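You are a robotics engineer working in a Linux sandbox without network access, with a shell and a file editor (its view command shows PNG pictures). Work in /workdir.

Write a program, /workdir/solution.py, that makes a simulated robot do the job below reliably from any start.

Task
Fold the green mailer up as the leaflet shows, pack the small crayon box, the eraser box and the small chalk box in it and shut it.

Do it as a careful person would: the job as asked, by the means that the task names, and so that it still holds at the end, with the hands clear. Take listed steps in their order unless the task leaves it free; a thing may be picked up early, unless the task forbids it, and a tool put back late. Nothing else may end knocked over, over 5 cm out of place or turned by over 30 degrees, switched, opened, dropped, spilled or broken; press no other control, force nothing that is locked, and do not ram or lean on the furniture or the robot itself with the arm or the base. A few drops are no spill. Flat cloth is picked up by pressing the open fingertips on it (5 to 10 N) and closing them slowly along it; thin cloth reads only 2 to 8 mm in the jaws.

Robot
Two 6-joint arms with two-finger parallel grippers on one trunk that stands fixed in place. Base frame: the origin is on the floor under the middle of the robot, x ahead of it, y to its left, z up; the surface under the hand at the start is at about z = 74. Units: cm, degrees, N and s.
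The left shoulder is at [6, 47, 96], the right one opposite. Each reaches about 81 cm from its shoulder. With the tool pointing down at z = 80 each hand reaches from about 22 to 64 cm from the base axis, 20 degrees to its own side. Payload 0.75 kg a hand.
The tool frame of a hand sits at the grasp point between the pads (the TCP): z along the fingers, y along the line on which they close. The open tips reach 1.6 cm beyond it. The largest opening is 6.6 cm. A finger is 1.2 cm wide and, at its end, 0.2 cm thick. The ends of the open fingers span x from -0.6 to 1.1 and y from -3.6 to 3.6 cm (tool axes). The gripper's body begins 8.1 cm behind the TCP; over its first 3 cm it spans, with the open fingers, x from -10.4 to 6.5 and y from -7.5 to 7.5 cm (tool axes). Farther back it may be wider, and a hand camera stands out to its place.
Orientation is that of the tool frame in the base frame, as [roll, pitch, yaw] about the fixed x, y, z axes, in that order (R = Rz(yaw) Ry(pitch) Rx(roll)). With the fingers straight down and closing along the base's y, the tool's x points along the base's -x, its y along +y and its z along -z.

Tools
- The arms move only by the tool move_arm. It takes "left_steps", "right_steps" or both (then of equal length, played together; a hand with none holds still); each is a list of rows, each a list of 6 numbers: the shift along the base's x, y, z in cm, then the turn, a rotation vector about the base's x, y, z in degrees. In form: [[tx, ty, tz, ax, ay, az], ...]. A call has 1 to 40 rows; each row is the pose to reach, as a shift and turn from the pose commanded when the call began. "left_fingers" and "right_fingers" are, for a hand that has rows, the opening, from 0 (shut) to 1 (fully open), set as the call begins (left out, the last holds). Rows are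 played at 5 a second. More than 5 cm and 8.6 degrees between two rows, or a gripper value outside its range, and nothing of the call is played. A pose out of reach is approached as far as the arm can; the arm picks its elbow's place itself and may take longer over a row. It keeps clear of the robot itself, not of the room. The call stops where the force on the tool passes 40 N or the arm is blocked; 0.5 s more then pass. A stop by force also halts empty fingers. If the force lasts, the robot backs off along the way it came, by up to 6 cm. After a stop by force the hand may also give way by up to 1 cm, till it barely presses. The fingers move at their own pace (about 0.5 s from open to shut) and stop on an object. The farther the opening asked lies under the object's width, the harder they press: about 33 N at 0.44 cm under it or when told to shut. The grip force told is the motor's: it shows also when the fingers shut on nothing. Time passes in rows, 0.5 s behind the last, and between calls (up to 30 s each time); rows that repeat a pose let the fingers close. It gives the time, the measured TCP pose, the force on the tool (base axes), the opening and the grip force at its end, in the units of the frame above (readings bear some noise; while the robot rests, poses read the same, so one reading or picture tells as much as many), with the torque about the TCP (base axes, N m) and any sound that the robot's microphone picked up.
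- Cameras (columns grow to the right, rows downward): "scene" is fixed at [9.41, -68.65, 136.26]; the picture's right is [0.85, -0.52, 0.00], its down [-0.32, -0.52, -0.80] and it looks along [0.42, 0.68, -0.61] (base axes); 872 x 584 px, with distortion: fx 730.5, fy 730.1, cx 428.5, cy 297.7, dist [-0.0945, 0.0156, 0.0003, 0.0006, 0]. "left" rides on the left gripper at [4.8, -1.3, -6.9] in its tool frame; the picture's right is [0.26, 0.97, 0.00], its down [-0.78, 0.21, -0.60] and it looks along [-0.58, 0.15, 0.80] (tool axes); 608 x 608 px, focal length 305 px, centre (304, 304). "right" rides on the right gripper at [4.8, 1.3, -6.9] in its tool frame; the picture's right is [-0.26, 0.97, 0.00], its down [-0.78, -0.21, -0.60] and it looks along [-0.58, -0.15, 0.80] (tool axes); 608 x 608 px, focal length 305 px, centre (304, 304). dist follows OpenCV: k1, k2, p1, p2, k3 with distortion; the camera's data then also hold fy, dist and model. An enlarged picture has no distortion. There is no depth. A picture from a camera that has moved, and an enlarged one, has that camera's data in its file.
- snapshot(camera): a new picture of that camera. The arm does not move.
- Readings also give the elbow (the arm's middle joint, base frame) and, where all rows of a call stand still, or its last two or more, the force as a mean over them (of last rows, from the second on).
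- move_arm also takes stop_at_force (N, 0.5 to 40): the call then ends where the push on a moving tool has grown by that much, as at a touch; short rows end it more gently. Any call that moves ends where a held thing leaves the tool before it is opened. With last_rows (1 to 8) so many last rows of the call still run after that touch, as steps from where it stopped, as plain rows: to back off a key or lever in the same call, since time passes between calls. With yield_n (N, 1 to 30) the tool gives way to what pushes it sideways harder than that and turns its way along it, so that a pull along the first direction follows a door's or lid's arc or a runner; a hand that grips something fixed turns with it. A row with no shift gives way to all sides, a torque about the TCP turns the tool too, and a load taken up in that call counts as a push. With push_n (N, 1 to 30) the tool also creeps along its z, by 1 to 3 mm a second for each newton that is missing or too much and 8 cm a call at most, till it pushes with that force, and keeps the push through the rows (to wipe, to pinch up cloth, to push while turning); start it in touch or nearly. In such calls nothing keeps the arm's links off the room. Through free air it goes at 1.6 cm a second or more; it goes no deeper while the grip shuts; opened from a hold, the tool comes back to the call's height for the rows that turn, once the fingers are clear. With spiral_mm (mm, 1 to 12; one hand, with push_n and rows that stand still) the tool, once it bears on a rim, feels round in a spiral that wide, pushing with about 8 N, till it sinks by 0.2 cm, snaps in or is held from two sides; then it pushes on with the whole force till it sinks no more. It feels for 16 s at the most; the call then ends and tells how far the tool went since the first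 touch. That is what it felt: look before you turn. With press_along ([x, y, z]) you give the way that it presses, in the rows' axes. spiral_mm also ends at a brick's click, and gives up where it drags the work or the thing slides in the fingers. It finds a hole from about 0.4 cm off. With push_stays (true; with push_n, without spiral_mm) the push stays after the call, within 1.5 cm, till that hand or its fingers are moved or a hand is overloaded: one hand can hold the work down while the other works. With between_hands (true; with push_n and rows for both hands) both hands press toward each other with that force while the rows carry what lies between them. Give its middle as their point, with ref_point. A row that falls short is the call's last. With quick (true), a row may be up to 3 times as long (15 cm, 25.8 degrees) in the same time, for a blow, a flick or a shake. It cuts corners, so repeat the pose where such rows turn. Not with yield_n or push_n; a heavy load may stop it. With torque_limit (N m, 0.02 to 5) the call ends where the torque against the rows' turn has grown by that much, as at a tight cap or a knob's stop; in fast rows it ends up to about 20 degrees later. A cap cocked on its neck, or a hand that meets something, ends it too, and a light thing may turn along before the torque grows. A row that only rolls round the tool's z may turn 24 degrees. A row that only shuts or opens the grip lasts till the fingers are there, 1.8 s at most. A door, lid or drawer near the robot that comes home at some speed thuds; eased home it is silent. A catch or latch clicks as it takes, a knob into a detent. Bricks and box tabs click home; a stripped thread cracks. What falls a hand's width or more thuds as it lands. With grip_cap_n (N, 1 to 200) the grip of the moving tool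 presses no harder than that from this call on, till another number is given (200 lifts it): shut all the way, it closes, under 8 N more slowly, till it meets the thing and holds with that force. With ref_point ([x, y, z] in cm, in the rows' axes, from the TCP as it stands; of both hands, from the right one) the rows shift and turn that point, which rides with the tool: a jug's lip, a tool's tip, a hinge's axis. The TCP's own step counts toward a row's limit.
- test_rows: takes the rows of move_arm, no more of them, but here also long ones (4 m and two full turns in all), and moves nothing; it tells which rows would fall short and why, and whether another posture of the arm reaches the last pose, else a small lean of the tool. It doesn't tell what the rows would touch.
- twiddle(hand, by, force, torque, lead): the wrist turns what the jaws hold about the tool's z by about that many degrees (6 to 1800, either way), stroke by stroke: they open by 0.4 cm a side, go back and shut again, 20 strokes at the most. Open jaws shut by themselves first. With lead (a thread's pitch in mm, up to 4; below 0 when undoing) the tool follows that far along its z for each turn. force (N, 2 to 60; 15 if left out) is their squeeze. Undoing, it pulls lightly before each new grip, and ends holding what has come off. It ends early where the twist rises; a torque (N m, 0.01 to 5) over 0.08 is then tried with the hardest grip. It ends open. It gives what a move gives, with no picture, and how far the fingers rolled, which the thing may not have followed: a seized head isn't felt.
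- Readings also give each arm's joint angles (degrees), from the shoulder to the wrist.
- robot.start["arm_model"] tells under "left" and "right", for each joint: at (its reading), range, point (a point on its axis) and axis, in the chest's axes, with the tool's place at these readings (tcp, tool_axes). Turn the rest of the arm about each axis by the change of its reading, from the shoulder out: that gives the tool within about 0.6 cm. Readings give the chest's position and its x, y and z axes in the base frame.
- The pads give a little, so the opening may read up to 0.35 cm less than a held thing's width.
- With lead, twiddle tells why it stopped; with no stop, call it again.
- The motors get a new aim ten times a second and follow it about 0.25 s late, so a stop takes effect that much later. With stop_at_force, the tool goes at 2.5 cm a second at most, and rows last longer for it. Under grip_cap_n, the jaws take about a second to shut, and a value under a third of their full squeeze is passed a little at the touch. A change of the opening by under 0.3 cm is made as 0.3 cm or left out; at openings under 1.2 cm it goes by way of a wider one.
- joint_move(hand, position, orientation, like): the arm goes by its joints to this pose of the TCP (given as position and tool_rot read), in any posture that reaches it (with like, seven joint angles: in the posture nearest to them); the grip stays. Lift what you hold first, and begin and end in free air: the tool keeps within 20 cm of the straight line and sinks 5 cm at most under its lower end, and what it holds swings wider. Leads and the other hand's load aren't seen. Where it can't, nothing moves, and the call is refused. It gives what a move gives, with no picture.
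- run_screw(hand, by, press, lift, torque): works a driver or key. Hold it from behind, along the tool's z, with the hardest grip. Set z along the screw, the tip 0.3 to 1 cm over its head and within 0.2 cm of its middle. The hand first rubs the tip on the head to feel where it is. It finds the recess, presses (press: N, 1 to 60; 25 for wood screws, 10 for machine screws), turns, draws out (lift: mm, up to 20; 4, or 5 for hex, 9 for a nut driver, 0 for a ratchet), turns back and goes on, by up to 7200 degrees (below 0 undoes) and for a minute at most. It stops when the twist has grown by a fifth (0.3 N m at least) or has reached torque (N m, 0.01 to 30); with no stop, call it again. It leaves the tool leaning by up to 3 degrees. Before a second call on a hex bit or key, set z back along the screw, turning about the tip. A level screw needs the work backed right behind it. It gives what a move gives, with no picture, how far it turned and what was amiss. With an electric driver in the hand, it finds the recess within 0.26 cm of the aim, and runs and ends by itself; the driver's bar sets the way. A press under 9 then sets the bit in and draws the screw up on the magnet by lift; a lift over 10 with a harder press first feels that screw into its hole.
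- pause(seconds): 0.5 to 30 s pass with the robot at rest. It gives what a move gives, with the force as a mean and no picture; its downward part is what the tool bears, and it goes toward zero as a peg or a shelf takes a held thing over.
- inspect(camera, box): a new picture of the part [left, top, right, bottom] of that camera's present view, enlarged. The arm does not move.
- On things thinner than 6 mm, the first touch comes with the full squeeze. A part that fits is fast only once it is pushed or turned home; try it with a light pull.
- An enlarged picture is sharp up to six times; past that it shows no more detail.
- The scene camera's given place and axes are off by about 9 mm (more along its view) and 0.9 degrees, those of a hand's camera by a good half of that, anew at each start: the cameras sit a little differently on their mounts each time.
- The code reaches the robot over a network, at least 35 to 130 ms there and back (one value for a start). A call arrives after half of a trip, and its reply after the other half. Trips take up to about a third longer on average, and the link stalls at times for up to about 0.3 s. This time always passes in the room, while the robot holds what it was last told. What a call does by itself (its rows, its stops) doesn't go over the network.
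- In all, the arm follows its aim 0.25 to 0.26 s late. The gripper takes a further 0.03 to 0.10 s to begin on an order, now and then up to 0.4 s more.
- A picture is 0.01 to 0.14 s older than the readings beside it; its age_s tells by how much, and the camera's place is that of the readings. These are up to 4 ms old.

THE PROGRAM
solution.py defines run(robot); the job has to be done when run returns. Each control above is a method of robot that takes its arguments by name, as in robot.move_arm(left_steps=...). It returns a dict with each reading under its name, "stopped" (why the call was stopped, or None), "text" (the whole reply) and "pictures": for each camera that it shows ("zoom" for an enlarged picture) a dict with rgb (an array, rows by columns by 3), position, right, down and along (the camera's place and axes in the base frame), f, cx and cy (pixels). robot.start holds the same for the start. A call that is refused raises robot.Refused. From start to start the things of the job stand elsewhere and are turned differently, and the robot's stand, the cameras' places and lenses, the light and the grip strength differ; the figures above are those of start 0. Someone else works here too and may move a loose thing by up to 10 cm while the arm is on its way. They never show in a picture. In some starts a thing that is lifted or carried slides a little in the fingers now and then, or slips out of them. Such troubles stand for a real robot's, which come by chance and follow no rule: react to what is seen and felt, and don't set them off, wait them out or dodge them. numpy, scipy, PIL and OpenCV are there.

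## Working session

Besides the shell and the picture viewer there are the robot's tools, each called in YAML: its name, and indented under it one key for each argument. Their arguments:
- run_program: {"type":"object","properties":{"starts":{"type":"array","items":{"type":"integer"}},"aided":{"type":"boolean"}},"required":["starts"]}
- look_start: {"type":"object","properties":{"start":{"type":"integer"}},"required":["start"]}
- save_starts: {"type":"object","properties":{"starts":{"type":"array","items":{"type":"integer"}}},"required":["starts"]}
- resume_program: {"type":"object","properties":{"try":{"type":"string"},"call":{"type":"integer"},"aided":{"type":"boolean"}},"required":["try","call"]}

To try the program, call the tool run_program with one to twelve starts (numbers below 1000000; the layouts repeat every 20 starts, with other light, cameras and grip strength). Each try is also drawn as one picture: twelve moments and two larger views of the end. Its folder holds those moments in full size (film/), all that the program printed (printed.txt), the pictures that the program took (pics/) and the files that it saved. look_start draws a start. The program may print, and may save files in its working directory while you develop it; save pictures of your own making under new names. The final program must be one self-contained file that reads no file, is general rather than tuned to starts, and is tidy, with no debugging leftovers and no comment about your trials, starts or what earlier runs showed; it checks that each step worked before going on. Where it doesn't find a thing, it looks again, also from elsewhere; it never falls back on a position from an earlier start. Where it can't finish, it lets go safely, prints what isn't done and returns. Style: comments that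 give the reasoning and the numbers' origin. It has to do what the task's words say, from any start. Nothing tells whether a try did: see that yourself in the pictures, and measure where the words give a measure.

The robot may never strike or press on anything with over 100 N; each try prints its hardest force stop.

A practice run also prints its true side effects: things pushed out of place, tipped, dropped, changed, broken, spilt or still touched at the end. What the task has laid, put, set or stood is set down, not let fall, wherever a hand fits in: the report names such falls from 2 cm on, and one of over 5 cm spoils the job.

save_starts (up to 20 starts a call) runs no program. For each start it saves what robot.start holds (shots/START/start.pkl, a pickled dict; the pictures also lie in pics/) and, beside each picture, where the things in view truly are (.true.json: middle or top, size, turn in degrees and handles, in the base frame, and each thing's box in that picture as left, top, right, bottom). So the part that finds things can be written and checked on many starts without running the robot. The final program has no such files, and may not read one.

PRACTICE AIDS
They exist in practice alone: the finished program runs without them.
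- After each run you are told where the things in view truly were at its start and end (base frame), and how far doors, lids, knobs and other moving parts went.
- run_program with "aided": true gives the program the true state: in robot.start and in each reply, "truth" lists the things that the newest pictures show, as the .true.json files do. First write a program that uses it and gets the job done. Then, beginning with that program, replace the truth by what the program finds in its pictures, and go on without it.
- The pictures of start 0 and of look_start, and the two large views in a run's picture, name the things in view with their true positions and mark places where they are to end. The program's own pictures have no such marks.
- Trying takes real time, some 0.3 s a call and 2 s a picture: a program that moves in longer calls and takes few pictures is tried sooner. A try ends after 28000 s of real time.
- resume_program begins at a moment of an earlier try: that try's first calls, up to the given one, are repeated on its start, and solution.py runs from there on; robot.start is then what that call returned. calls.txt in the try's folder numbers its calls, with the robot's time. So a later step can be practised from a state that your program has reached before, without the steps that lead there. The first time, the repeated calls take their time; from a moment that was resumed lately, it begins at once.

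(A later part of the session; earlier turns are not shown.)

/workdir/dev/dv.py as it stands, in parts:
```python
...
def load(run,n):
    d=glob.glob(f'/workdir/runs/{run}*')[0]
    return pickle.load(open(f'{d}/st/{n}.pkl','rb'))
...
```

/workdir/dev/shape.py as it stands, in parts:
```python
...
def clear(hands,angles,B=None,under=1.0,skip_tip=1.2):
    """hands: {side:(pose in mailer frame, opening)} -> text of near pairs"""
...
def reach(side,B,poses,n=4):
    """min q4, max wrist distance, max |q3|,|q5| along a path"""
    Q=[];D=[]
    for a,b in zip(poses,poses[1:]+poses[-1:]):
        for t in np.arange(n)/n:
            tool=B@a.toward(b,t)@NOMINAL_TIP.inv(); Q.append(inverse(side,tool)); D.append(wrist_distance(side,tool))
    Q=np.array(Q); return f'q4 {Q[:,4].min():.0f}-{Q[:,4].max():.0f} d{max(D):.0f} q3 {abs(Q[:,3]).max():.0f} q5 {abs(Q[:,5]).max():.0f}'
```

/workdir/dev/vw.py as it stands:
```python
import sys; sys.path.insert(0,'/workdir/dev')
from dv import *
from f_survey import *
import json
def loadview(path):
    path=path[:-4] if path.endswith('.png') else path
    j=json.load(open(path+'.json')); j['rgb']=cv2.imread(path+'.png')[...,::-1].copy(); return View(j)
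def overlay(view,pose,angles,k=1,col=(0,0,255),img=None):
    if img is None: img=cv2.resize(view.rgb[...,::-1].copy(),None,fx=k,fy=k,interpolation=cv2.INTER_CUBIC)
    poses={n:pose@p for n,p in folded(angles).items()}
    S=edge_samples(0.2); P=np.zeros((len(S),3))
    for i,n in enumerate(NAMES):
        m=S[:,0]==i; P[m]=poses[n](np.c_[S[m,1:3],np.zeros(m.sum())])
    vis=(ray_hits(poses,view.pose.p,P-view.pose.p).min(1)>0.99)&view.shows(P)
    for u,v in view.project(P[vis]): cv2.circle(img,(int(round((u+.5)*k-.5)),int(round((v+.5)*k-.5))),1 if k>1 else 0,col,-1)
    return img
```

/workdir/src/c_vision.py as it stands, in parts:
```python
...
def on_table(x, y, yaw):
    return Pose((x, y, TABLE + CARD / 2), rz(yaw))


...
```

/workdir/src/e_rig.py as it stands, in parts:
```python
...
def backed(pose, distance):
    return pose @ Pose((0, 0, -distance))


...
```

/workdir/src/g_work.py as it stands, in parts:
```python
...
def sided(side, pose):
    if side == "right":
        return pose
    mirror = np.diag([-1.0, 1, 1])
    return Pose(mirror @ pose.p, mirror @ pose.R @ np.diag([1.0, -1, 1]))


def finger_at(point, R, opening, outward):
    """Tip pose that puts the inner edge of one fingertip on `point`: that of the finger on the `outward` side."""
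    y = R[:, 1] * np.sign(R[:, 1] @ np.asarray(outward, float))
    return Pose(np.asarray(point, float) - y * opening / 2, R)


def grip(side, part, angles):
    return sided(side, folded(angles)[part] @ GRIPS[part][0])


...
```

```bash
cd /workdir; cat dev/shape.py dev/ex.py; cat /tmp/r.py; cat dev/lg; cat solution.py
```

```text
"""dev: box model of the gripper (tip frame), clearances and drawings"""
from vw import *
from scipy.spatial import cKDTree
def hexa(x0,y0,z0,x1,y1,z1):
    return np.array([(x,y,z0) for x,y in ((x0[0],y0[0]),(x0[1],y0[0]),(x0[1],y0[1]),(x0[0],y0[1]))]+[(x,y,z1) for x,y in ((x1[0],y1[0]),(x1[1],y1[0]),(x1[1],y1[1]),(x1[0],y1[1]))],float)
def box(x,y,z): return hexa(x,y,z[0],x,y,z[1])
def parts(w,side='right'):
    P={}; c=1.3 if side=='right' else -1.3
    for s in (-1,1):
        P[f'f{s:+d}']=hexa((-.5,.5),(s*w/2,s*(w/2+.15)),0,(-3.2,2.2),(s*(w/2+.75),s*(w/2+3.1)),-7)
        P[f'c{s:+d}']=box((-2.6,2.0),(s*(w/2+.75),s*(w/2+3.3)),(-7,-9.3))
    P['rail']=box((-2.8,2.0),(-7.5,7.5),(-9.3,-11.8))
    P['cam']=box((2,6.1),(c-1.1,c+1.1),(-9.6,-11.7))
    P['motor']=box((-4,1.5),(-2.5,2.5),(-11.8,-15.5))
    P['d405']=np.array([(x,y,z) for y in (-2.2,2.2) for x,z in ((-7.2,-15.9),(-11.9,-13.9),(-11,-11.6),(-4,-13.8))])
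    P['wrist']=box((-3.5,2),(-3,3),(-15.5,-23))
    return P
ED=[(0,1),(1,2),(2,3),(3,0),(4,5),(5,6),(6,7),(7,4),(0,4),(1,5),(2,6),(3,7)]
FA=[(0,1,2,3),(4,5,6,7),(0,1,5,4),(1,2,6,5),(2,3,7,6),(3,0,4,7)]
_c={}
def cloud(w,side):
    k=(round(w,1),side)
    if k not in _c:
        out={}
        for n,V in parts(w,side).items():
            pts=[]
            for a,b,c,d in FA:
                nu=int(max(np.linalg.norm(V[b]-V[a]),np.linalg.norm(V[c]-V[d]))/0.35)+2; nv=int(max(np.linalg.norm(V[d]-V[a]),np.linalg.norm(V[c]-V[b]))/0.35)+2
                u,v=[g.ravel()[:,None] for g in np.meshgrid(np.linspace(0,1,nu),np.linspace(0,1,nv))]
                pts.append((1-v)*((1-u)*V[a]+u*V[b])+v*((1-u)*V[d]+u*V[c]))
            out[n]=np.vstack(pts)
        _c[k]=out
    return _c[k]
def pdist(name,pose,P):
    q=pose.inv()(P); o=PANELS[name]['outline']; d=np.full(len(q),1e3)
    for a,b in zip(o,np.roll(o,-1,0)):
        t=np.clip((q[:,:2]-a)@(b-a)/((b-a)@(b-a)),0,1); d=np.minimum(d,np.linalg.norm(q[:,:2]-a-t[:,None]*(b-a),axis=1))
    d[within(o,q[:,:2])]=0
    return np.hypot(d,q[:,2])-CARD/2
def clear(hands,angles,B=None,under=1.0,skip_tip=1.2):
    """hands: {side:(pose in mailer frame, opening)} -> text of near pairs"""
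    poses=folded(angles); out=[]; C={}
    for side,(T,w) in hands.items():
        C[side]={n:T(p[p[:,2]<-skip_tip]) for n,p in cloud(w,side).items()}
        for n,P in C[side].items():
            for name in NAMES:
                if np.abs(poses[name].R[2,2]-1)<1e-3 and abs(poses[name].p[2])<1e-3: continue
                q=poses[name].inv()(P); o=PANELS[name]['outline']
                m=(np.abs(q[:,2])<under+.2)&np.all(q[:,:2]>o.min(0)-under,1)&np.all(q[:,:2]<o.max(0)+under,1)
                if m.any():
                    d=pdist(name,poses[name],P[m]).min()
                    if d<under: out.append(f'{side[0]}.{n}-{name}:{d:.1f}')
            if n[0]!='f' and P[:,2].min()<under+0.5: out.append(f'{side[0]}.{n}-table:{P[:,2].min():.1f}')
            if B is not None:
                W=B(P); d=np.hypot(np.maximum(W[:,0]-17,0),np.maximum(W[:,2]-83,0)).min()
                if d<under: out.append(f'{side[0]}.{n}-platform:{d:.1f}')
        if B is not None:
            tool=B@T@NOMINAL_TIP.inv(); q=inverse(side,tool); wd=wrist_distance(side,tool)
            if not (wd<58 and q[1]<65 and 18<q[4]<118 and max(abs(q[3]),abs(q[5]))<160): out.append(f'{side[0]} REACH d{wd:.0f} q{q[1:].round()}')
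    if len(C)==2:
        a,b=(np.vstack(list(C[s].values()))[::3] for s in ('left','right'))
        d=cKDTree(a).query(b)[0].min()
        if d<4: out.append(f'hands:{d:.1f}')
    return ' '.join(out)
def draw(hands,angles,eye=(30,-50,30),k=11,size=420,at=(0,0,7)):
    z=unit(-vec(*eye)); x=unit(np.cross(z,(0,0,1)) if abs(z[2])<0.99 else vec(1,0,0)); y=np.cross(z,x); M=np.array([x,y,z])
    pts=[];col=[]
    for n,p in folded(angles).items():
        o=PANELS[n]['outline']; g=np.stack(np.meshgrid(np.arange(o[:,0].min(),o[:,0].max(),.08),np.arange(o[:,1].min(),o[:,1].max(),.08)),-1).reshape(-1,2); g=g[within(o,g)]
        sh=0.55+0.45*abs(p.R[:,2]@unit((.3,-.5,.8))); pts.append(p(np.c_[g,np.zeros(len(g))])); col.append(np.tile(vec(90,200,90)*sh,(len(g),1)))
        e=np.vstack([a+(b-a)*np.linspace(0,1,150)[:,None] for a,b in zip(o,np.roll(o,-1,0))]); pts.append(p(np.c_[e,np.zeros(len(e))])-0.15*z); col.append(np.zeros((len(e),3)))
    for side,(T,w) in hands.items():
        for n,P in cloud(w,side).items():
            pts.append(T(P)); col.append(np.tile((255,150,80) if side=='left' else (80,120,255),(len(P),1)))
        for n,V in parts(w,side).items():
            e=np.vstack([V[a]+(V[b]-V[a])*np.linspace(0,1,120)[:,None] for a,b in ED]); pts.append(T(e)); col.append(np.tile((120,50,0) if side=='left' else (0,0,140),(len(e),1)))
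    P=(np.vstack(pts)-at)@M.T; col=np.vstack(col); o=np.argsort(-P[:,2]); uv=(P[o,:2]*k+size/2).astype(int); ok=np.all((uv>=0)&(uv<size),1)
    im=np.full((size,size,3),255,np.uint8); im[uv[ok,1],uv[ok,0]]=col[o][ok]; return im
def reach(side,B,poses,n=4):
    """min q4, max wrist distance, max |q3|,|q5| along a path"""
    Q=[];D=[]
    for a,b in zip(poses,poses[1:]+poses[-1:]):
        for t in np.arange(n)/n:
            tool=B@a.toward(b,t)@NOMINAL_TIP.inv(); Q.append(inverse(side,tool)); D.append(wrist_distance(side,tool))
    Q=np.array(Q); return f'q4 {Q[:,4].min():.0f}-{Q[:,4].max():.0f} d{max(D):.0f} q3 {abs(Q[:,3]).max():.0f} q5 {abs(Q[:,5]).max():.0f}'
from dv import *
import importlib, traceback
for _f in sorted(glob.glob('/workdir/src/[g-z]_*.py')): globals().update({k:v for k,v in vars(importlib.import_module(os.path.basename(_f)[:-3])).items() if not k.startswith('__')})
TN={'front':'front wall','back':'back wall','lid':'lid','tuck':'tuck flap'}
for _e,_s in (('L','left'),('R','right')): TN.update({'earF'+_e:_s+' front ear','earB'+_e:_s+' back ear','outer'+_e:_s+' outer wall','top'+_e:_s+' wall top','inner'+_e:_s+' inner wall','wing'+_e:_s+' lid wing'})
class S: tol=2.5; ang={}; things={}; troubles=0; limit=99; t0=time.time(); inside=False
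def ang(name):
    t=tget('green mailer '+name); return t['now'] if t else None
def changed():
    out=[]
    for k,n in TN.items():
        a=ang(n)
        if a is not None and abs(a-S.ang.get(k,0))>S.tol: S.ang[k]=a; out.append(f'{k}={a:.0f}')
    for t in Dev.truth or []:
        if 'now' not in t and 'centre' in t and t['name'].split()[-1] in ('mailer','box','tray'):
            v=np.r_[t['centre'],t.get('yaw',0)/5,t.get('tilt',0)/5]; n=t['name'].replace('small ','').replace('green ','').split()[0]
            if n not in S.things or np.abs(v-S.things[n]).max()>0.35:
                S.things[n]=v; out.append(f"{n}({t['centre'][0]},{t['centre'][1]},{t['centre'][2]},{t.get('yaw',0):.0f},{t.get('tilt',0):.0f})")
    return ' '.join(out)
def caller():
    for f in traceback.extract_stack()[::-1]:
        if f.name not in ('caller','move','go','logged_move','note','look','travel','approach'): return f'{f.name}:{f.lineno}'
_move=Rig.move
def logged_move(self,paths,fingers=None,**kw):
    self.robot.save()
    try: _move(self,paths,fingers,**kw)
    finally:
        R=self.box.R.T if self.box else np.eye(3); s=[]
        for k in paths:
            h=self.hands[k]
            if not kw.get('free'): s.append(f"{k[0]} e{(R@(h.tip.p-h.aim.p)).round(1)} F{(R@h.force).round(0)} w{h.opening}")
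        c=changed()
        if s or c: log(caller(),' | '.join(s),c)
Rig.move=logged_move
def note(work,views,creases,fits,fit):
    t=tget('green mailer'); d=(fit.pose.p[:2]-t['centre'][:2]).round(2) if t else None
    tr={k:ang(n) for k,n in TN.items()}
    bad={k:(round(fit.angles[k]),round(a)) for k,a in tr.items() if a is not None and (abs(fit.angles[k]-a)>7 or k in creases[:4])}
    log('LOOK',caller(),len(views),fit.support,f'{fit.agreement:.2f}',[f.support-len(f.against) for f in fits] if len(fits)>1 else '','moved',work.box.inv()(fit.pose.p)[:2].round(1),f'{wrap(fit.pose.yaw-work.box.yaw):.0f}',
        'off',d,f"{wrap(fit.pose.yaw-t['yaw']):.1f}" if t else f'at {fit.pose.p[:2]} {fit.pose.yaw:.0f}',bad if t else {k:round(fit.angles[k]) for k in creases})
    os.makedirs('looks',exist_ok=True)
    pickle.dump(dict(cams=[(Dev.n-len(views)+i+1,c) for i,c in enumerate(work.cams[-len(views):])],box=work.box,angles=work.angles,creases=creases,truth=(t,tr),fit=(fit.pose,fit.angles)),open(f'looks/{Dev.n}.pkl','wb'))
builtins.note=note
_view=Rig.view
def logged_view(self,camera):
    v=_view(self,camera); self.cams=getattr(self,'cams',[])[-3:]+[(camera,v.pose)]; return v
Rig.view=logged_view
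def stop_here():
    S.troubles+=1
    if S.troubles>S.limit: raise SystemExit('too many troubles')
builtins.stop_here=stop_here
def begin(robot,run=None,n=0,limit=99):
    robot=Dev(robot,n); S.ang={}; S.things={}; S.troubles=0; S.limit=limit; S.t0=time.time()
    if run is None: rig=Work(robot)
    else:
        rig=load(run,n); rig.robot=robot; rig.__class__=Work
    Dev.obj=rig
    return rig
def finish(rig):
    rig.robot.save(); log('END',changed(),f'{time.time()-S.t0:.0f}s cpu {time.process_time():.0f}',Dev.spent)
def zoom(rig,half=120,at=(0,0,5)):
    v=View(dict(rig.robot.start['pictures']['scene']) if 'scene' in rig.robot.start.get('pictures',{}) else rig.robot.snapshot(camera='scene')['pictures']['scene'])
    u,w=v.project(rig.box(at)); u=np.clip(u,half*1.5,872-half*1.5); w=np.clip(w,half,584-half)
    rig.call('inspect',camera='scene',box=[int(u-half*1.5),int(w-half),int(u+half*1.5),int(w+half)])
builtins.zoom=zoom
def truth_off(name,pose):
    t=tget(name) or tget('small '+name)
    return f"{(pose.p-np.array(t['centre'])+(0,0,0.8)).round(2)} {(pose.yaw-t['yaw'])%180-90:.1f}" if t else None
builtins.truth_off=truth_off
def proceed(work,first=0,last=99):
    for k,step in list(enumerate(STEPS))[first:last+1]:
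        work.step=k; log('STEP',k,step[0])
        if not attempt(work,*step): return give_up(work,STEPS[k:])
import sys,re,glob,os
for d in sorted(glob.glob('/workdir/runs/'+sys.argv[1]+'*')):
    ang={}; out=None; print(os.path.basename(d))
    for l in open(d+'/log.txt'):
        for k,v in re.findall(r'(\w+)=(-?\d+)',l): ang[k]=int(v)
        m=re.match(r'\[(\d+)\] (\w+):(\d+) ?(\w)?',l)
        if "click" in l and "NOTE" in l: print(out or "","      click",l[:6]); out=None
        if 'TROUBLE' in l: print('      ',l[:70].strip())
        if not m: continue
        n,f,ln,s=m.groups(); e=re.search(r'e\[([^\]]*)\]',l); w=re.search(r' w([\d.]+)',l)
        if f=='lay_over' and e:
            E=s.upper(); out=f"  {n} {E} f{ang['front']} b{ang['back']} lay({ang['outer'+E]},{ang['top'+E]},{ang.get('inner'+E)})"
        elif out and f in('clamp','roll_flap'):
            if f=='clamp' or ln in sys.argv[2:]: out+=f" {f[0]}{ln}[{ang['top'+E]},{ang['inner'+E]} {','.join(e[1].split()) if e else ''} {w[1] if w else ''}]"
            if not e or "roll_flap:116" in l: print(out,'->',ang['outer'+E],ang['top'+E],ang['inner'+E],'f',ang['front']); out=None
#!/bin/bash
# lg width run-prefix [start]
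cd /workdir/runs; d=$(ls -d [0-9]* | tail -1); [ -n "$2" ] && d=$(ls -d $2*_start${3:-*} | head -1); echo $d; sed -E 's/  */ /g; s/\[ /[/g; s/ \]/]/g; s/np.float64//g; s/\. / /g; s/\.\]/]/g; s/-0([] ])/0\1/g; /(lay_in|take|make_room|leave_m)/!s/ (crayon|eraser|chalk|supply)\([^)]*\)//g' $d/log.txt | cut -c1-${1:-230}
import sys; sys.path.insert(0,'/workdir/dev')
from ex import *
def run(robot):
    work=begin(robot,limit=5)
    try: proceed(work)
    except SystemExit: pass
    if work.box: zoom(work,80)
    finish(work)
```

```bash
cd /workdir; cat src/j_items.py src/k_pack.py
```

```text
from i_sides import *

# ----------------------------------------------------------------------------------------------
# Seeing the three small boxes
# ----------------------------------------------------------------------------------------------
# A box's axes: origin in the middle of its underside, x across, y along it. Its colour is a sector
# of tints: (hue, spread about it, least strength). The last three say where the fingertips let it go in
# the mailer: at which x, rolled by how much (so that the outer finger's back clears the side wall), and
# how high. No finger fits beside the middle box, so it is let go as it enters between the others.

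Item = namedtuple("Item", "name size colour x roll height")

ITEMS = (
    Item("eraser box", (4.2, 6.2, 1.6), (-5, 20, 0.08), 4.6, -14, 1.5),
    Item("chalk box", (3.6, 8.4, 1.6), (152, 25, 0.1), -5.0, 14, 1.45),
    Item("crayon box", (5.0, 9.0, 1.7), (-85, 14, 0.25), -0.3, 0, 2.25),
)

CUBE = np.array([(x, y, z) for z in (0, 1) for x, y in ((-0.5, -0.5), (0.5, -0.5), (0.5, 0.5), (-0.5, 0.5))])
TRAY_FLOOR = TABLE + 0.4


def table_tint(view):
    """The camera's colour cast, from the pale table."""
    pale = (view.bright > 110) & (np.abs(view.tint).max(2) < 0.25)
    return np.median(view.tint[pale], 0) if pale.any() else np.zeros(2)


class ItemViews:
    """Some views with their votes for one box's colour. Dark things have no vote: they may hide the box."""

    def __init__(self, item, views, cast):
        self.item, self.views, self.votes, self.on_pale = item, views, [], []
        hue, spread, least = item.colour
        for view in views:
            # Where the picture is burnt out, it has no cast either.
            tint = view.tint - cast * (view.rgb.min(2, keepdims=True) < 245)
            along, across = np.moveaxis(tint @ rz(hue)[:2, :2], 2, 0)
            own = (along > least) & (np.abs(across) < 0.02 + along * np.tan(np.radians(spread))) & (view.bright > 45)
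            self.votes.append(np.where(own, 1.0, -1.0 * (view.bright > 75)))
            self.on_pale.append(np.where(own | (np.hypot(along, across) < 0.12), self.votes[-1], 0))

    def shares(self, pose):
        """For each view, the shares of the box's silhouette that vote for and against it, and its size in
        pixels. The printed band along the top is left out."""
        body, band, out = pose(CUBE * self.item.size), pose(CUBE[4:] * self.item.size * (0.48, 1, 1)), []
        for view, vote in zip(self.views, self.votes):
            if view.depth(body).min() < 1.5:
                continue
            hull, strip = (cv2.convexHull(np.round(view.project(P) * 16).astype(np.int32)) for P in (body, band))
            mask = np.zeros(vote.shape, np.uint8)
            cv2.fillConvexPoly(mask, hull, 1, shift=4)
            cv2.fillConvexPoly(mask, strip, 0, shift=4)
            inside, area = vote[mask > 0], cv2.contourArea(hull) / 256 - cv2.contourArea(strip) / 256 + 1
            out.append((np.sum(inside > 0) / area, np.sum(inside < 0) / area, area))
        return np.array(out or [(0, 0, 1)])

    def fit(self, pose, spread):
        """The pose near `pose` that takes in most votes, and the share of the box that is then seen. `spread`
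        gives the likely shifts and turns in the box's own axes; going that far costs 1 % of the silhouette."""
        free = np.flatnonzero(spread)
        sizes = self.shares(pose)[:, 2].mean()

        def moved(x):
            return pose @ nudge(np.eye(6)[free].T @ (x * np.take(spread, free)))

        def cost(x):
            pro, contra, area = self.shares(moved(x)).T
            return 0.01 * x @ x - (pro - contra) @ area / sizes

        x = np.zeros(len(free))
        for size in (1, -0.5, 0.2):
            simplex = np.vstack([x, x + size * np.eye(len(x))])
            x = minimize(cost, x, method="Nelder-Mead", options=dict(initial_simplex=simplex, xatol=0.02, fatol=0.002)).x
        return moved(x), self.shares(moved(x))[:, 0].max()

    def find(self):
        """The box as it lies flat anywhere in view, and the share of it that is seen. It shows as two
        stripes of its colour on the pale tray or table, which tells it from the gloss on the wooden floor."""
        stripes = [(CUBE[:4, :2] * (0.3, 1) + (x, 0)) * self.item.size[:2] for x in (-0.35, 0.35)]
        pose, share = match(self.views, self.on_pale, TRAY_FLOOR + 1.3, stripes, range(0, 180, 10))
        if share < 0.2:
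            return pose, 0.0
        return self.fit(Pose((*pose.p[:2], TRAY_FLOOR), pose.R), (1, 1, 0.2, 0, 0, 10))
from j_items import *

# ----------------------------------------------------------------------------------------------
# Packing: the right hand holds the lid, the left lays the boxes side by side on the bottom
# ----------------------------------------------------------------------------------------------

# As far from the tray as the left arm reaches into the mailer.
PACKING = on_table(33.5, -9.2, -107)

# Leaning to the front by LEAN, the gripper fits between lid and front wall when its tip is at y = LANE.
LEAN, LANE = 29, 0.6

# The way in from the left, and the place from which the hand's camera sees the whole bottom.
BESIDE = Pose((-21, -3, 9), rx(LEAN + 7) @ CAM_FRONT)
OVER = Pose((-1.5, 0.3, 9), rx(LEAN + 4) @ CAM_FRONT)

LOOKOUTS = [Pose(p, rx(-lean) @ DOWN) for *p, lean in (
    (33, 20, 96, 0), (45, 20, 96, 0), (32, 34, 95, 0), (30, 8, 100, 25), (41, 8, 100, 25), (50, 30, 92, 0))]


def grasp(lean):
    """Across the box, 1 cm over its underside, and as far back as suits LANE."""
    return Pose((0, 0.25, 1.05), rx(lean) @ CAM_FRONT)


def swing_to(work, goal, fingers=None):
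    hand = work.hands["left"]
    work.move({"left": hand.swing(hand.aim, goal)}, fingers, free=True)


def seek(work, item):
    """Looks from more and more places till the box is seen well. Returns its pose and the camera's cast."""
    views = []
    for lookout in LOOKOUTS:
        swing_to(work, lookout, {"left": FULL_OPENING})
        views.append(work.view("left"))
        work.cast = table_tint(views[0])
        pose, share = ItemViews(item, views[-2:], work.cast).find()
        log("seek", item.name, pose.p, pose.yaw, share)
        if share > 0.6:
            return pose


def plan_grasp(hand, pose):
    """The box's pose, turned end for end if need be, and a lean at which the hand can take it."""
    ends = sorted((pose, pose @ Pose(R=rz(180))), key=lambda p: wrist_distance("left", p @ grasp(LEAN)))
    for lean in (LEAN, 20, 12, 36, 4, 45):
        for end in ends:
            tip = end @ grasp(lean)
            if all(hand.reaches(p) for p in (tip, backed(tip, 9), tip.shifted(0, 0, 6))):
                return end, lean
    raise Trouble("a box lies out of reach")


def pick(work, item, pose):
    """Closes in on the box in three stages, with a look before each, as it may have been moved. Returns the grip's lean."""
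    hand = work.hands["left"]
    pose, lean = plan_grasp(hand, pose)
    swing_to(work, backed(pose @ grasp(lean), 9), {"left": min(item.size[0] + 2, FULL_OPENING)})
    for distance, most in ((3.5, 2.0), (0, 0.8), (0, 0.6)):
        seen, share = ItemViews(item, [work.view("left")], work.cast).fit(pose, (1, 1, 0.15, 0, 0, 8))
        log("pick", distance, pose.inv()(seen.p), wrap(seen.yaw - pose.yaw), share, "off", truth_off(item.name, seen))
        if share < 0.5 or not near(seen, pose, most, 12):
            work.move({"left": backed(hand.aim, max(0, 86 - hand.aim.p[2]))}, step=2, free=True)
            raise Trouble(f"the {item.name} is not where it was")
        pose = Pose((*seen.p[:2], np.clip(seen.p[2], TABLE, TRAY_FLOOR + 0.3)), seen.R)
        work.move({"left": backed(pose @ grasp(lean), distance)}, step=1.5, free=True)
    # 15 N holds the box, yet lets it swivel between the pads as it is laid down.
    work.move({"left": hand.aim}, {"left": 0}, rest=5, grip_cap_n=15)
    work.holding["left"] = item.name
    return hand.aim, lean


def in_hand(work, item, held):
    """The box's pose in the hand, from its picture; the jaws have set it square and in the middle."""
    hand = work.hands["left"]
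    check(abs(hand.opening - item.size[0]) < 0.5, f"the {item.name} is not in the fingers")
    seen, share = ItemViews(item, [work.view("left")], work.cast).fit(hand.tip @ held, (0.1, 1.5, 0.7, 15, 2, 2))
    log("in hand", (held.inv() @ hand.tip.inv() @ seen).p, rotvec((held.inv() @ hand.tip.inv() @ seen).R), share)
    return hand.tip.inv() @ seen if share > 0.5 else held


def raised(pose, height):
    """Higher up the hand leans more, so that the gripper's bracket passes in front of the tuck's edge."""
    return Pose(pose.p + (0, 0, height), rx(min(height, 7)) @ pose.R)


def leave_mailer(work):
    tip = work.at("left")
    if tip.p[0] > -12:
        up = raised(tip, max(0, 9 - tip.p[2])).shifted(np.clip(tip.p[0], -4.3, 4.3) - tip.p[0], 0, 0)
        work.go({"left": [up, Pose((*BESIDE.p[:2], up.p[2]), BESIDE.R)]}, step=2, free=True)


def lay_in(work, item, held):
    width, length, _ = item.size

    def laid(held):
        # Laid flat, the box has to leave the tuck 0.7 cm at the front wall.
        ahead = held.inv().p[1]
        y = np.clip(LANE - ahead, length / 2 - 4.3, 4.9 - length / 2) + ahead
        return Pose((item.x, y, item.height), ry(item.roll) @ rx(LEAN) @ CAM_FRONT)

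    def height_to_clear(held):
        """By how much the hand has to be raised for the box to pass 0.8 cm over the rim."""
        return 6.8 + 7 - (raised(laid(held), 7) @ held)(CUBE * item.size)[:, 2].min()

    beside = Pose((*BESIDE.p[:2], item.height + height_to_clear(held)), BESIDE.R)
    swing_to(work, PACKING @ beside)
    work.hold("right", "lid", PACKING)
    held = in_hand(work, item, held)
    goal, over = laid(held), height_to_clear(held)
    check(abs(goal.p[1] - LANE) < 0.7 and over < 9.5, f"the {item.name} has slid in the fingers")
    try:
        work.go({"left": [Pose((*beside.p[:2], goal.p[2] + over), beside.R), raised(goal, over).shifted(0, -0.2, 0)]}, free=True)
        check(abs(work.hands["left"].opening - width) < 0.5, f"the {item.name} has slipped out of the fingers")
        work.go({"left": [raised(goal, z) for z in (over - 0.5, 3)]}, step=1.5)
        check(work.lag("left", 3)[2] > -1, f"the {item.name} caught on the rim")
        work.go({"left": goal.shifted(work.lag("left", 0.5) * (1, 1, 0) + (0, 0, 0.4))}, step=1)
        work.go({"left": work.at("left").shifted(np.clip(goal.p[0] - work.tip("left").p[0], -0.6, 0.6), 0, -0.4)}, step=1)
        del work.holding["left"]
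        work.go({"left": work.at("left").shifted(0, 0, max(0, -0.1 - work.lag("left", 2)[2]))}, {"left": width + 0.4}, rest=3)
    finally:
        leave_mailer(work)


def put_back(work, tip):
    """Sets a box down again where it was taken, feeling for the tray, as it may hang lower in the fingers now."""
    hand = work.hands["left"]
    work.holding.pop("left", None)
    if hand.opening > 1:
        swing_to(work, tip.shifted(0, 0, 6))
        work.move({"left": tip.shifted(0, 0, 0.2)}, step=1)
        work.move({"left": hand.tip}, {"left": min(hand.opening + 1.5, FULL_OPENING)}, rest=3)
    work.move({"left": hand.tip.shifted(0, 0, max(0, 84 - hand.tip.p[2]))}, step=2, free=True)


def look_inside(work):
    """For each box, the places (a 1 mm grid at the height of their tops) where the mailer's inside shows its colour."""
    swing_to(work, work.box @ BESIDE, {"left": FULL_OPENING})
    work.go({"left": OVER}, free=True)
    view = work.view("left")
    leave_mailer(work)
    grid = np.moveaxis(np.mgrid[-8.4:8.45:0.1, -5:5.05:0.1, 1.75:2][..., 0], 0, -1)
    shown = {item: sample(ItemViews(item, [view], work.cast).votes[0], view.project(work.box(grid))) > 0.5 for item in ITEMS}
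    return {item: grid[binary_opening(mask, np.ones((3, 3)))] for item, mask in shown.items()}


def take(work, item, pose):
    # The gripper needs 15 cm between the box and the tip of the lid's left wing.
    short = 15 - np.linalg.norm((pose.p - work.box((-13.1, 6, 0)))[:2])
    if short > 0:
        work.hold("right", "lid", PACKING.shifted(0, -min(short + 1.5, 14), 0))
    tip, lean = pick(work, item, pose)
    try:
        check(abs(work.hands["left"].opening - item.size[0]) < 0.5, f"the fingers missed the {item.name}")
        work.move({"left": tip.shifted(0, 0, 6)}, step=2, free=True)
        lay_in(work, item, grasp(lean).inv())
    except Trouble:
        put_back(work, tip)
        raise


def pack(work, item):
    """A box that is found nowhere outside may have fallen into the mailer at an earlier attempt."""
    work.hold("right", "lid", PACKING)
    work.approach("left", sided("left", WATCH), FULL_OPENING)
    pose = seek(work, item)
    if pose is not None:
        take(work, item, pose)
    tops = look_inside(work)
    log("inside", [(i.name, len(t), np.percentile(t[:, 0], (1, 99)) if len(t) else 0) for i, t in tops.items()])
    check(len(tops[item]) > 6 * item.size[0] * item.size[1], f"the {item.name} is not in the mailer")


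def make_room(work):
    """The wings come down as far in as x = 7.4. A box that lies beyond is slid inward under a pressing fingertip."""
    hand = work.hands["left"]
    for _ in range(3):
        work.hold("right", "lid", PACKING)
        tops = [t for t in look_inside(work).values() if len(t) > 100]
        edge, top = max(((e, t) for t in tops for e in np.percentile(t[:, 0], (1, 99))), key=lambda k: abs(k[0]), default=(0, None))
        log("room", edge)
        if abs(edge) < 7.45:
            return
        x, y, _ = top.mean(0)
        touch = Pose((np.clip(x, -6, 6), np.clip(y, 0, LANE), 1.75), ry(-14 * np.sign(edge)) @ rx(LEAN) @ CAM_FRONT)
        work.go({"left": [raised(touch, z) for z in (7, 1)]}, {"left": 0}, step=2, free=True)
        slide = vec(np.sign(edge) * 6.7 - edge, 0.3, 0)
        work.go({"left": touch.shifted(slide / 3 - (0, 0, hand.depth(4)))}, step=0.7)
        for _ in range(2):
            # The stretched arm gives about 1 cm before the box begins to slide.
            left = np.clip(touch.p + slide - work.tip("left").p, -2, 2) * (1, 0.5, 0)
            work.go({"left": work.at("left").shifted(left)}, step=0.7)
        work.go({"left": work.tip("left").shifted(0, 0, 1)}, step=1)
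        leave_mailer(work)
```

```bash
cd /workdir; python3 /tmp/r.py 068 110 114 | cut -c1-260; dev/lg 200 068 12 | awk '/STEP 5/,0' | head -60
```

```text
068_start1
  244 R f80 b87 lay(84,74,36) c93[70,111 0.1,0.2,0.2 0.88] r110[70,111 0.1,0.2,0.5 0.88] r114[65,116 0.3,0.3,0.3 0.88] -> 51 39 67 f 80
  262 R f87 b90 lay(80,44,72) c93[65,115 0.1,0.1,0.1 0.88] r110[65,115 0.1,0.2,0.5 0.88] r114[62,117 0.3,0.2,0.5 0.84] -> 51 39 69 f 87
  280 R f87 b90 lay(76,42,75) c93[64,116 0.1,0.1,0.1 0.88] r110[64,116 0.1,0.1,0.5 0.88] r114[63,117 0.3,0.1,0.5 0.84] -> 51 39 70 f 87
       [302] TROUBLE stopped in row 3 (right hand): the force on the tool pas
  324 R f84 b87 lay(75,25,91) c93[57,122 0.2,0.3,0.1 0.84] r110[57,122 0.2,0.4,0.4 0.84] r114[60,122 0.3,0.2,0.2 0.84] -> 51 25 74 f 84
  342 R f84 b87 lay(72,33,87) c93[58,122 -0.,0.2,0.1 0.84] r110[58,122 -0.,0.3,0.4 0.88] r114[60,122 0.2,0.3,0.3 0.88] -> 51 26 74 f 84
  360 R f84 b87 lay(77,31,85) c93[58,122 0.2,0.2,0.1 0.88] r110[58,122 0.2,0.2,0.4 0.88] r114[58,121 0.3,0.3,0.3 0.84] -> 51 27 74 f 84
  378 R f87 b87 lay(77,32,85) c93[58,122 0.1,0.1,0.1 0.88] r110[58,122 0.1,0.2,0.5 0.88] r114[60,119 0.2,0.2,0.3 0.88] -> 51 27 74 f 87
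       [391] TROUBLE the right side wall does not click home
  411 R f87 b86 lay(78,32,84) c93[59,121 -0.,0.2,0.1 0.88] r110[59,121 -0.,0.2,0.4 0.88] r114[58,121 0.2,0.2,0.5 0.84] -> 52 28 74 f 87
  429 R f90 b86 lay(78,32,84) c93[58,121 -0.1,0.2,0.2 0.88] r110[58,121 -0.1,0.3,0.5 0.84] r114[61,121 0.2,0.2,0.3 0.88] -> 51 28 74 f 85
  447 R f89 b86 lay(79,32,84) c93[58,121 0.,0.2,0.1 0.88] r110[58,121 0.,0.2,0.5 0.84] r114[59,121 0.2,0.2,0.4 0.84] -> 51 28 74 f 85
  465 R f88 b86 lay(78,32,84) c93[58,121 0.1,0.2,0.2 0.88] r110[58,121 0.1,0.2,0.5 0.88] r114[58,121 0.3,0.2,0.4 0.84] -> 51 28 74 f 85
       [478] TROUBLE the right side wall does not click home
  497 R f90 b87 lay(80,32,84) c93[58,122 0.1,0.2,0.1 0.88] r110[58,122 0.1,0.3,0.5 0.88] r114[58,121 0.2,0.2,0.3 0.84] -> 51 28 74 f 86
  515 R f89 b87 lay(79,32,84) c93[58,121 0.1,0.3,0.1 0.88] r110[58,121 0.1,0.3,0.4 0.88] r114[58,121 0.1,0.2,0.5 0.84] -> 51 28 74 f 86
  533 R f90 b87 lay(79,33,84) c93[58,122 -0.1,0.3,0.1 0.88] r110[58,122 -0.1,0.3,0.4 0.88] r114[60,122 0.1,0.3,0.3 0.88] -> 51 28 74 f 85
  551 R f89 b87 lay(78,33,84) c93[58,121 -0.1,0.2,0.1 0.88] r110[58,121 -0.1,0.2,0.4 0.88] r114[58,121 0.1,0.3,0.5 0.84] -> 51 28 74 f 85
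       [564] TROUBLE the right side wall does not click home
068_start11
  263 R f81 b89 lay(84,77,33) c93[69,111 0.2,0.3,0.3 0.86] r110[69,111 0.2,0.3,0.6 0.86]       click [271] 
  307 L f87 b89 lay(88,94,8) c93[69,111 -0.,0.4,0.7 0.86] r110[69,111 -0.,0.4,1.8 0.86] r114[70,106 0.3,0.1,1.6 1.22] -> 51 56 61 f 87
  326 L f87 b89 lay(72,53,66) c93[68,112 0.3,0.3,0.2 0.86] r110[68,112 0.3,0.3,1.6 0.86]       click [334] 
       [352] TROUBLE the eraser box is not where it was
       [376] TROUBLE the eraser box is not where it was
068_start12
       [153] TROUBLE the fingers missed the card
  318 R f79 b89 lay(84,75,34) c93[70,111 -0.1,0.2,0.3 0.89] r110[70,111 -0.1,0.2,0.6 0.89] r114[64,115 0.1,0.3,0.3 0.86] -> 51 39 66 f 79
  336 R f86 b89 lay(78,45,74) c93[66,114 -0.1,0.1,0.1 0.86] r110[66,114 -0.1,0.1,0.5 0.86] r114[63,116 0.1,0.2,0.4 0.86] -> 51 39 69 f 83
       [355] TROUBLE stopped in row 6 (right hand): the force on the tool pas
       [378] TROUBLE stopped in row 6 (right hand): the force on the tool pas
       [401] TROUBLE stopped in row 5 (right hand): the force on the tool pas
       [424] TROUBLE stopped in row 5 (right hand): the force on the tool pas
068_start13
  267 R f81 b88 lay(84,80,29) c93[72,108 0.2,0.2,0.2 0.87] r110[72,108 0.2,0.2,0.6 0.87]       click [275] 
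  308 L f87 b91 lay(86,94,8) c93[69,111 -0.2,0.5,0.6 0.87] r110[69,111 -0.1,0.5,1.9 0.87] r114[70,104 0.1,0.3,1.4 1.23] -> 51 56 61 f 87
  327 L f87 b91 lay(60,52,61) c93[-2,137 0.9,0.,1.2 4.03] c95[1,137 0.5,-0.4,0.1 4.0] -> 51 5 79 f 87
  341 L f87 b91 lay(62,12,90) c93[-16,58 0.6,0.2,1.6 2.41] c95[-44,76 0.4,0.2,1.3 2.16] c98[-16,65 0.5,0.4,1.2 2.97] c93[-16,65 0.5,0.4,1.2 2.77] c95[-75,81 0.2,0.6,1.7 0.64] r110[-60,81 0.4,0.9,3.1 0.87] r114[-109,123 0.3,0.9,2.4 0.76] -> 50 -52 76 f 87
       [362] TROUBLE the mailer does not look as it should
       [419] TROUBLE the left side wall does not click home
       [449] TROUBLE stopped in row 6 (left hand): the force on the tool pass
  470 L f87 b91 lay(70,66,51) c93[70,110 -0.1,0.3,0.5 0.87] r110[70,110 -0.1,0.4,1.8 0.87] r114[74,100 0.2,0.4,1.7 1.46] -> 51 67 45 f 87
  488 L f87 b91 lay(67,54,64) c93[68,112 0.3,0.2,0.2 0.84] r110[68,112 0.3,0.2,1.7 0.84]       click [496] 
068_start19
       [197] TROUBLE the hands keep being stopped on their way
       [211] TROUBLE a pose is out of reach
       [222] TROUBLE the hands keep being stopped on their way
       [233] TROUBLE a pose is out of reach
068_start3
  255 R f81 b88 lay(82,74,36) c93[69,111 -0.1,0.3,0.2 0.85] r110[69,111 -0.1,0.3,0.6 0.85]       click [263] 
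  296 L f87 b88 lay(84,94,11) c93[69,111 -0.1,0.4,0.8 0.88] r110[69,111 0.,0.4,1.9 0.85]       click [304] 
068_start7
  224 R f84 b88 lay(84,78,32) c93[69,111 0.1,0.3,0.1 0.88] r110[69,111 0.1,0.3,0.5 0.88]       click [232] 
  265 L f87 b90 lay(83,95,8) c93[70,110 -0.1,0.2,0.9 0.88] r110[70,110 -0.1,0.2,1.9 0.88]       click [274] 
068_start9
  268 R f82 b88 lay(84,75,34) c93[68,112 -0.2,0.3,0.1 0.86] r110[68,112 -0.2,0.3,0.5 0.86] r114[70,110 0.,0.3,0.3 0.86] -> 51 43 64 f 82
       [287] TROUBLE stopped in row 6 (right hand): the force on the tool pas
  309 R f88 b88 lay(75,47,69) c93[69,111 -0.3,0.3,0.2 0.86] r110[69,111 -0.2,0.3,0.5 0.86] r114[69,111 0.1,0.2,0.4 0.86] -> 52 43 66 f 85
  327 R f88 b88 lay(73,43,72) c93[68,112 0.,0.2,0.1 0.86] r110[68,112 0.,0.2,0.5 0.86] r114[69,111 0.2,0.3,0.5 0.88]       click [342] 
  368 L f88 b88 lay(84,93,14) c93[70,110 0.2,0.3,1.1 0.86] r110[70,110 0.2,0.3,2. 0.86]       click [376] 
[293] STEP 5 roll the right side wall
[294] let_go:120 l e[0.1 0 0.2] F[9 3 -2] w0.19 front=88 mailer(32.8,-19.8,74.2,-86,0)
[295] open_and_leave:108 l e[0.3 0.1 0.5] F[-3 -1 0] w3.48 front=83
[301] LOOK hold:129 3 728 0.85 moved [0 0.1] 0 off [0.23 -0.44] -1.3 {}
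[303] shut_on_card:113 l e[0.1 0.2 0.1] F[5 4 0] w0.19 
[304] hold:135 l e[0.1 0.5 0.9] F[4 4 2] w0.19 back=89 lid=3
[307] LOOK raise_flap:53 2 439 0.89 moved [-0.2 0] 0 off [0.05 -0.43] 0.0 {}
[308] raise_flap:56 l e[0 0.2 0.4] F[5 3 0] w0.19 | r e[0 0.1 0.1] F[-1 -2 2] w4.97 outerL=9 mailer(32.9,-19.3,75.6,-87,9)
[309] raise_flap:57 r e[0 0 0] F[2 3 -3] w4.97 
[310] raise_flap:60 l e[0.2 0.4 0.9] F[-5 -2 6] w0.19 | r e[-0.1 0.1 0] F[1 3 -3] w4.99 outerR=18 topR=9 innerR=8 mailer(33.0,-19.6,74.1,-87,0)
[311] raise_flap:61 r e[-0.2 0.3 0.2] F[1 1 3] w4.94 earFR=90 earBR=90 outerR=90 topR=64 innerR=32
[312] raise_flap:62 outerL=1 outerR=50 topR=35 innerR=15
[313] hold:139 l e[0 0.3 0.9] F[-6 -4 6] w0.19 mailer(32.8,-19.8,74.1,-89,0)
[316] LOOK fold_side:141 2 328 0.78 moved [0.1 0] 1 off [0.07 -0.41] -0.1 {'front': (83, 81), 'topR': (40, 35), 'innerR': (7, 15)}
[317] lay_over:83 earFR=79
[318] lay_over:84 r e[-0.2 0.2 0.3] F[-1 -1 5] w6.58 front=79 earFR=89 outerR=84 topR=75 innerR=34
[319] roll_flap:107 r e[-0.2 0.2 0.3] F[2 -2 4] w3.89 earFR=93 outerR=90 innerR=71
[320] roll_flap:108 r e[0 0.2 0.2] F[3 -1 4] w2.66 topR=70 innerR=91
[321] clamp:93 r e[-0.1 0.2 0.3] F[1 -2 15] w0.89 earFR=90 innerR=111
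[322] roll_flap:110 r e[-0.1 0.2 0.6] F[3 -3 20] w0.89 
[323] roll_flap:111 r e[-0.3 0.1 0.1] F[-4 2 -3] w2.02 topR=64 innerR=105 mailer(33.3,-19.7,74.2,-89,0)
[324] roll_flap:112 r e[-0.3 0.1 0] F[-4 3 -2] w2.02 
[325] roll_flap:113 r e[0.1 0 0] F[-2 2 0] w0.89 innerR=115
[326] roll_flap:114 r e[0.1 0.3 0.3] F[6 -4 14] w0.86 
[327] roll_flap:115 r e[-0.1 0.2 0.1] F[-1 -1 -3] w3.1 topR=61 innerR=104
[328] roll_flap:116 earFR=79 earBR=86 outerR=51 topR=39 innerR=66
[331] LOOK fold_side:145 2 320 0.92 [222, 295] moved [0 0.4] 0 off [0 -0.41] -0.2 {'front': (83, 81), 'topR': (49, 39), 'innerR': (50, 66)}
[334] LOOK fold_side:141 2 335 0.94 moved [0 0] 0 off [0.05 -0.38] -0.2 {'front': (83, 81), 'topR': (48, 39), 'innerR': (54, 66)}
[336] lay_over:84 r e[-0.1 0.1 0.1] F[2 -3 2] w6.58 front=86 earFR=99 earBR=88 outerR=78 topR=45 innerR=74
[337] roll_flap:107 r e[-0.2 0 0] F[2 -1 2] w3.89 earFR=89 outerR=87 topR=55 innerR=93
[338] roll_flap:108 r e[0 0 0.1] F[3 -1 0] w2.66 topR=61 innerR=101
[339] clamp:93 r e[-0.1 0.1 0.1] F[-2 2 0] w0.86 outerR=90 topR=66 innerR=114
[340] roll_flap:110 r e[-0.1 0.1 0.5] F[2 -3 22] w0.86 
[341] roll_flap:111 r e[-0.3 0 0] F[-4 2 -2] w1.99 front=83 topR=63 innerR=107 mailer(33.7,-19.6,74.1,-89,0)
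[342] roll_flap:112 r e[-0.2 0 0] F[-4 2 -2] w1.99 topR=60
[343] roll_flap:113 r e[0.1 0 0] F[-2 1 0] w0.89 topR=63 innerR=116
[344] roll_flap:114 r e[0.1 0.2 0.4] F[6 -5 17] w0.86 
[345] roll_flap:115 r e[-0.3 0.3 0.1] F[-1 0 -2] w3.07 topR=60 innerR=103
[346] roll_flap:116 earFR=80 outerR=51 topR=39 innerR=69
[349] LOOK fold_side:145 2 310 0.95 [246, 294] moved [0 0.2] 0 off [-0.14 -0.4] -0.1 {'front': (86, 82), 'topR': (43, 39), 'innerR': (46, 69)}
[352] LOOK fold_side:141 2 314 0.94 moved [0 0.1] 0 off [-0.06 -0.37] -0.2 {'front': (86, 82), 'topR': (41, 39), 'innerR': (44, 69)}
[354] lay_over:84 r e[-0.5 0.1 0.3] F[0 -5 8] w6.58 front=87 earFR=129 outerR=78 innerR=75
[355] STOPPED stopped in row 6 (right hand): the force on the tool passed its limit at 54 N (the readings are from after the stop); the commanded pose is now the measured one
[355] roll_flap:107 r e[0 0 0] F[1 0 4] w4.06 front=92 earFR=142 outerR=88 topR=17 innerR=97 mailer(34.1,-19.7,74.1,-88,0)
[355] TROUBLE stopped in row 6 (right hand): the force on the tool passed its limit at 54 N (the readings are from after the stop); the commanded pose is now the measured one
[356] open_and_leave:108 r e[0 0 0] F[1 -1 5] w4.08 
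[357] open_and_leave:109 earFR=82 outerR=51 topR=32 innerR=69
[358] open_and_leave:108 l e[0 0 -0.1] F[-2 -1 -1] w2.5 back=84 earBR=81
[359] open_and_leave:109 front=82 earBR=78 mailer(33.4,-19.2,74.1,-84,0)
[360] LOOK recover:162 1 137 0.96 moved [-0.7 0] 4 off [0.24 -0.27] -1.0 {'front': (86, 82), 'lid': (4, 1), 'tuck': (1, 0), 'earFR': (90, 82), 'earBR': (90, 78), 'topR': (44, 32), 'innerR': (47, 68)}
[364] LOOK recover:164 3 771 0.96 moved [0.2 -0.2] 0 off [0.05 -0.49] -1.0 {'earBR': (88, 78), 'topR': (44, 32), 'innerR': (57, 68)}
[368] LOOK hold:129 3 647 0.87 moved [0 0.1] 0 off [0.15 -0.44] -1.0 {'topR': (44, 32), 'innerR': (56, 68)}
[369] hold:131 back=80
[370] shut_on_card:113 l e[0 0.2 0.2] F[1 1 2] w0.19 
[371] hold:135 l e[0.2 0.5 0.9] F[4 3 1] w0.19 back=88
[372] hold:139 l e[0.1 0.6 0.8] F[-5 -4 5] w0.19 mailer(33.1,-20.1,74.1,-89,0)
[375] LOOK fold_side:141 2 313 0.78 moved [0.2 0.1] 0 off [0.14 -0.37] -0.3 {'front': (84, 82), 'topR': (43, 32), 'innerR': (56, 68)}
[376] lay_over:83 earBR=84 outerR=48
[377] lay_over:84 r e[0 0.2 0.2] F[3 -4 7] w6.58 front=91 earFR=136 earBR=89 outerR=85 topR=39 innerR=75
[378] STOPPED stopped in row 6 (right hand): the force on the tool passed its limit at 59 N (the readings are from after the stop); the commanded pose is now the measured one
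```

```bash
cd /workdir; python3 - <<'E'
import json,glob
for s in (0,5,12):
    t=json.load(open(glob.glob(f'shots/{s}/pics/*scene.true.json')[0]))
    t=t if isinstance(t,list) else t.get('things',t)
    for k in t:
        if 'tray' in k['name']: print(k)
E
cat > /tmp/t.py <<'E'
from shape import *
from ex import *
def beside(side,x,z,opening,lean,yaw=0):
    return sided(side, finger_at((x,-1.8,z), rz(yaw)@ry(lean)@CAM_BACK, opening, (1,0,0)))
for side,B in (('right',on_table(33,-20.3,-90)),('left',on_table(35,-10,-90))):
  e=END[side]
  for yaw in (0,-10,-20):
    P=[beside(side,9.3+4.6*cos(a),4.6*sin(a),4.6,l,y) for a,l,y in ((38,55,yaw),(65,55,yaw),(90,50,yaw),(90,25,yaw/2),(90,3,0))]
    print(side,yaw,reach(side,B,[backed(P[0],6)]+P))
    if yaw==0:
      for p,(o,t,i) in zip([backed(P[0],6)]+P,((50,60,4),(51,39,67),(65,39,67),(90,60,10),(90,75,10),(90,80,30))):
        A=dict(front=85,back=90,lid=0,earFL=80,earFR=85,earBL=80,earBR=85); A.update({'outer'+e:o,'top'+e:t,'inner'+e:i})
        print('  ',clear({side:(p,4.6),OTHER[side]:(grip(OTHER[side],'lid',A),0.2)},A,B))
# raise_flap
def uf(side,x,z): return sided(side, finger_at((x,-1.5,z), ry(45)@CAM_FRONT, 6.6, (1,0,0)))
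for side,B in (('right',on_table(33,-20.3,-90)),('left',on_table(33,-20.3,-93))):
    P=[uf(side,24,8),uf(side,24.5,2.6),uf(side,19.6,2.8)]+[uf(side,9.3+r*cos(a),r*sin(a)) for a,r in ((22,10.3),(38,9.6),(55,8.9),(72,8.4),(88,8.3))]+[uf(side,6.9,5.5)]
    print(side,reach(side,B,P))
    A=dict(front=85,back=90,lid=0,earFL=80,earFR=85,earBL=80,earBR=85); e=END[side]; A.update({'outer'+e:90,'top'+e:95,'inner'+e:5})
    print('  ',clear({side:(P[-1],6.6),OTHER[side]:(grip(OTHER[side],'lid',A),0.2)},A,B))
E
dev/py /tmp/t.py
```

```text
{'name': 'supply tray', 'centre': [40.3, 19.3, 74.5], 'size': [13.0, 28.0, 1.0], 'yaw': -132.0, 'tilt': 0, 'foot_top_z': [74.0, 75.0], 'box': [197, 227, 396, 297]}
{'name': 'supply tray', 'centre': [48.7, 26.5, 74.5], 'size': [13.0, 28.0, 1.0], 'yaw': -36.0, 'tilt': 0, 'foot_top_z': [74.0, 75.0], 'box': [295, 208, 395, 311]}
{'name': 'supply tray', 'centre': [44.9, 19.0, 74.5], 'size': [13.0, 28.0, 1.0], 'yaw': 71.0, 'tilt': 0, 'foot_top_z': [74.0, 75.0], 'box': [324, 266, 465, 315]}
right 0 q4 31-64 d31 q3 79 q5 176
   l.f-1-lid:0.1 l.f-1-wingL:0.1 l.c-1-wingL:0.7 l.f+1-lid:0.1 l.f+1-wingL:0.1 l.c+1-wingL:0.7
   l.f-1-lid:0.1 l.f-1-wingL:0.1 l.c-1-wingL:0.7 l.f+1-lid:0.1 l.f+1-wingL:0.1 l.c+1-wingL:0.7
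   r.f+1-outerR:0.6 r.f+1-topR:0.6 l.f-1-lid:0.1 l.f-1-wingL:0.1 l.c-1-wingL:0.7 l.f+1-lid:0.1 l.f+1-wingL:0.1 l.c+1-wingL:0.7
   r.f+1-earFR:1.0 r.f+1-outerR:0.9 l.f-1-lid:0.1 l.f-1-wingL:0.1 l.c-1-wingL:0.7 l.f+1-lid:0.1 l.f+1-wingL:0.1 l.c+1-wingL:0.7
   r.f+1-earFR:0.7 r.f+1-outerR:0.5 r.f+1-topR:0.5 r.cam-wingR:0.7 r REACH d27 q[  9. 138.  48.  32. 161.] l.f-1-lid:0.1 l.f-1-wingL:0.1 l.c-1-wingL:0.7 l.f+1-lid:0.1 l.f+1-wingL:0.1 l.c+1-wingL:0.7
   r.f+1-earFR:0.5 r.f+1-outerR:0.1 r.f+1-topR:0.1 r.f+1-innerR:0.7 r.cam-lid:0.7 r.cam-tuck:0.7 r.cam-wingR:0.7 l.f-1-lid:0.1 l.f-1-wingL:0.1 l.c-1-wingL:0.7 l.f+1-lid:0.1 l.f+1-wingL:0.1 l.c+1-wingL:0.7
right -10 q4 29-59 d31 q3 92 q5 179
right -20 q4 27-56 d31 q3 108 q5 177
left 0 q4 26-69 d56 q3 109 q5 170
   r.f-1-lid:0.1 r.f-1-wingR:0.1 r.c-1-wingR:0.7 r.f+1-lid:0.1 r.f+1-wingR:0.1 r.c+1-wingR:0.7
   r.f-1-lid:0.1 r.f-1-wingR:0.1 r.c-1-wingR:0.7 r.f+1-lid:0.1 r.f+1-wingR:0.1 r.c+1-wingR:0.7
   l.f-1-outerL:0.6 l.f-1-topL:0.6 r.f-1-lid:0.1 r.f-1-wingR:0.1 r.c-1-wingR:0.7 r.f+1-lid:0.1 r.f+1-wingR:0.1 r.c+1-wingR:0.7
   l.f-1-earFL:0.7 l.f-1-outerL:0.9 r.f-1-lid:0.1 r.f-1-wingR:0.1 r.c-1-wingR:0.7 r.f+1-lid:0.1 r.f+1-wingR:0.1 r.c+1-wingR:0.7
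   l.f-1-earFL:0.5 l.f-1-outerL:0.5 l.f-1-topL:0.5 l.cam-wingL:0.7 r.f-1-lid:0.1 r.f-1-wingR:0.1 r.c-1-wingR:0.7 r.f+1-lid:0.1 r.f+1-wingR:0.1 r.c+1-wingR:0.7
   l.f-1-earFL:0.4 l.f-1-outerL:0.1 l.f-1-topL:0.1 l.f-1-innerL:0.7 l.cam-lid:0.7 l.cam-tuck:0.7 l.cam-wingL:0.7 r.f-1-lid:0.1 r.f-1-wingR:0.1 r.c-1-wingR:0.7 r.f+1-lid:0.1 r.f+1-wingR:0.1 r.c+1-wingR:0.7
left -10 q4 18-69 d56 q3 128 q5 171
left -20 q4 10-69 d56 q3 151 q5 170
right q4 45-64 d28 q3 76 q5 64
   r.f-1-earFR:0.9 r.f-1-outerR:0.3 r.f-1-topR:0.1 r.f-1-innerR:0.0 l.f-1-lid:0.1 l.f-1-wingL:0.1 l.c-1-wingL:0.7 l.f+1-lid:0.1 l.f+1-wingL:0.1 l.c+1-wingL:0.7
left q4 29-33 d54 q3 82 q5 27
   l.f+1-earFL:0.9 l.f+1-outerL:0.3 l.f+1-topL:0.1 l.f+1-innerL:0.0 r.f-1-lid:0.1 r.f-1-wingR:0.1 r.c-1-wingR:0.7 r.f+1-lid:0.1 r.f+1-wingR:0.1 r.c+1-wingR:0.7
```

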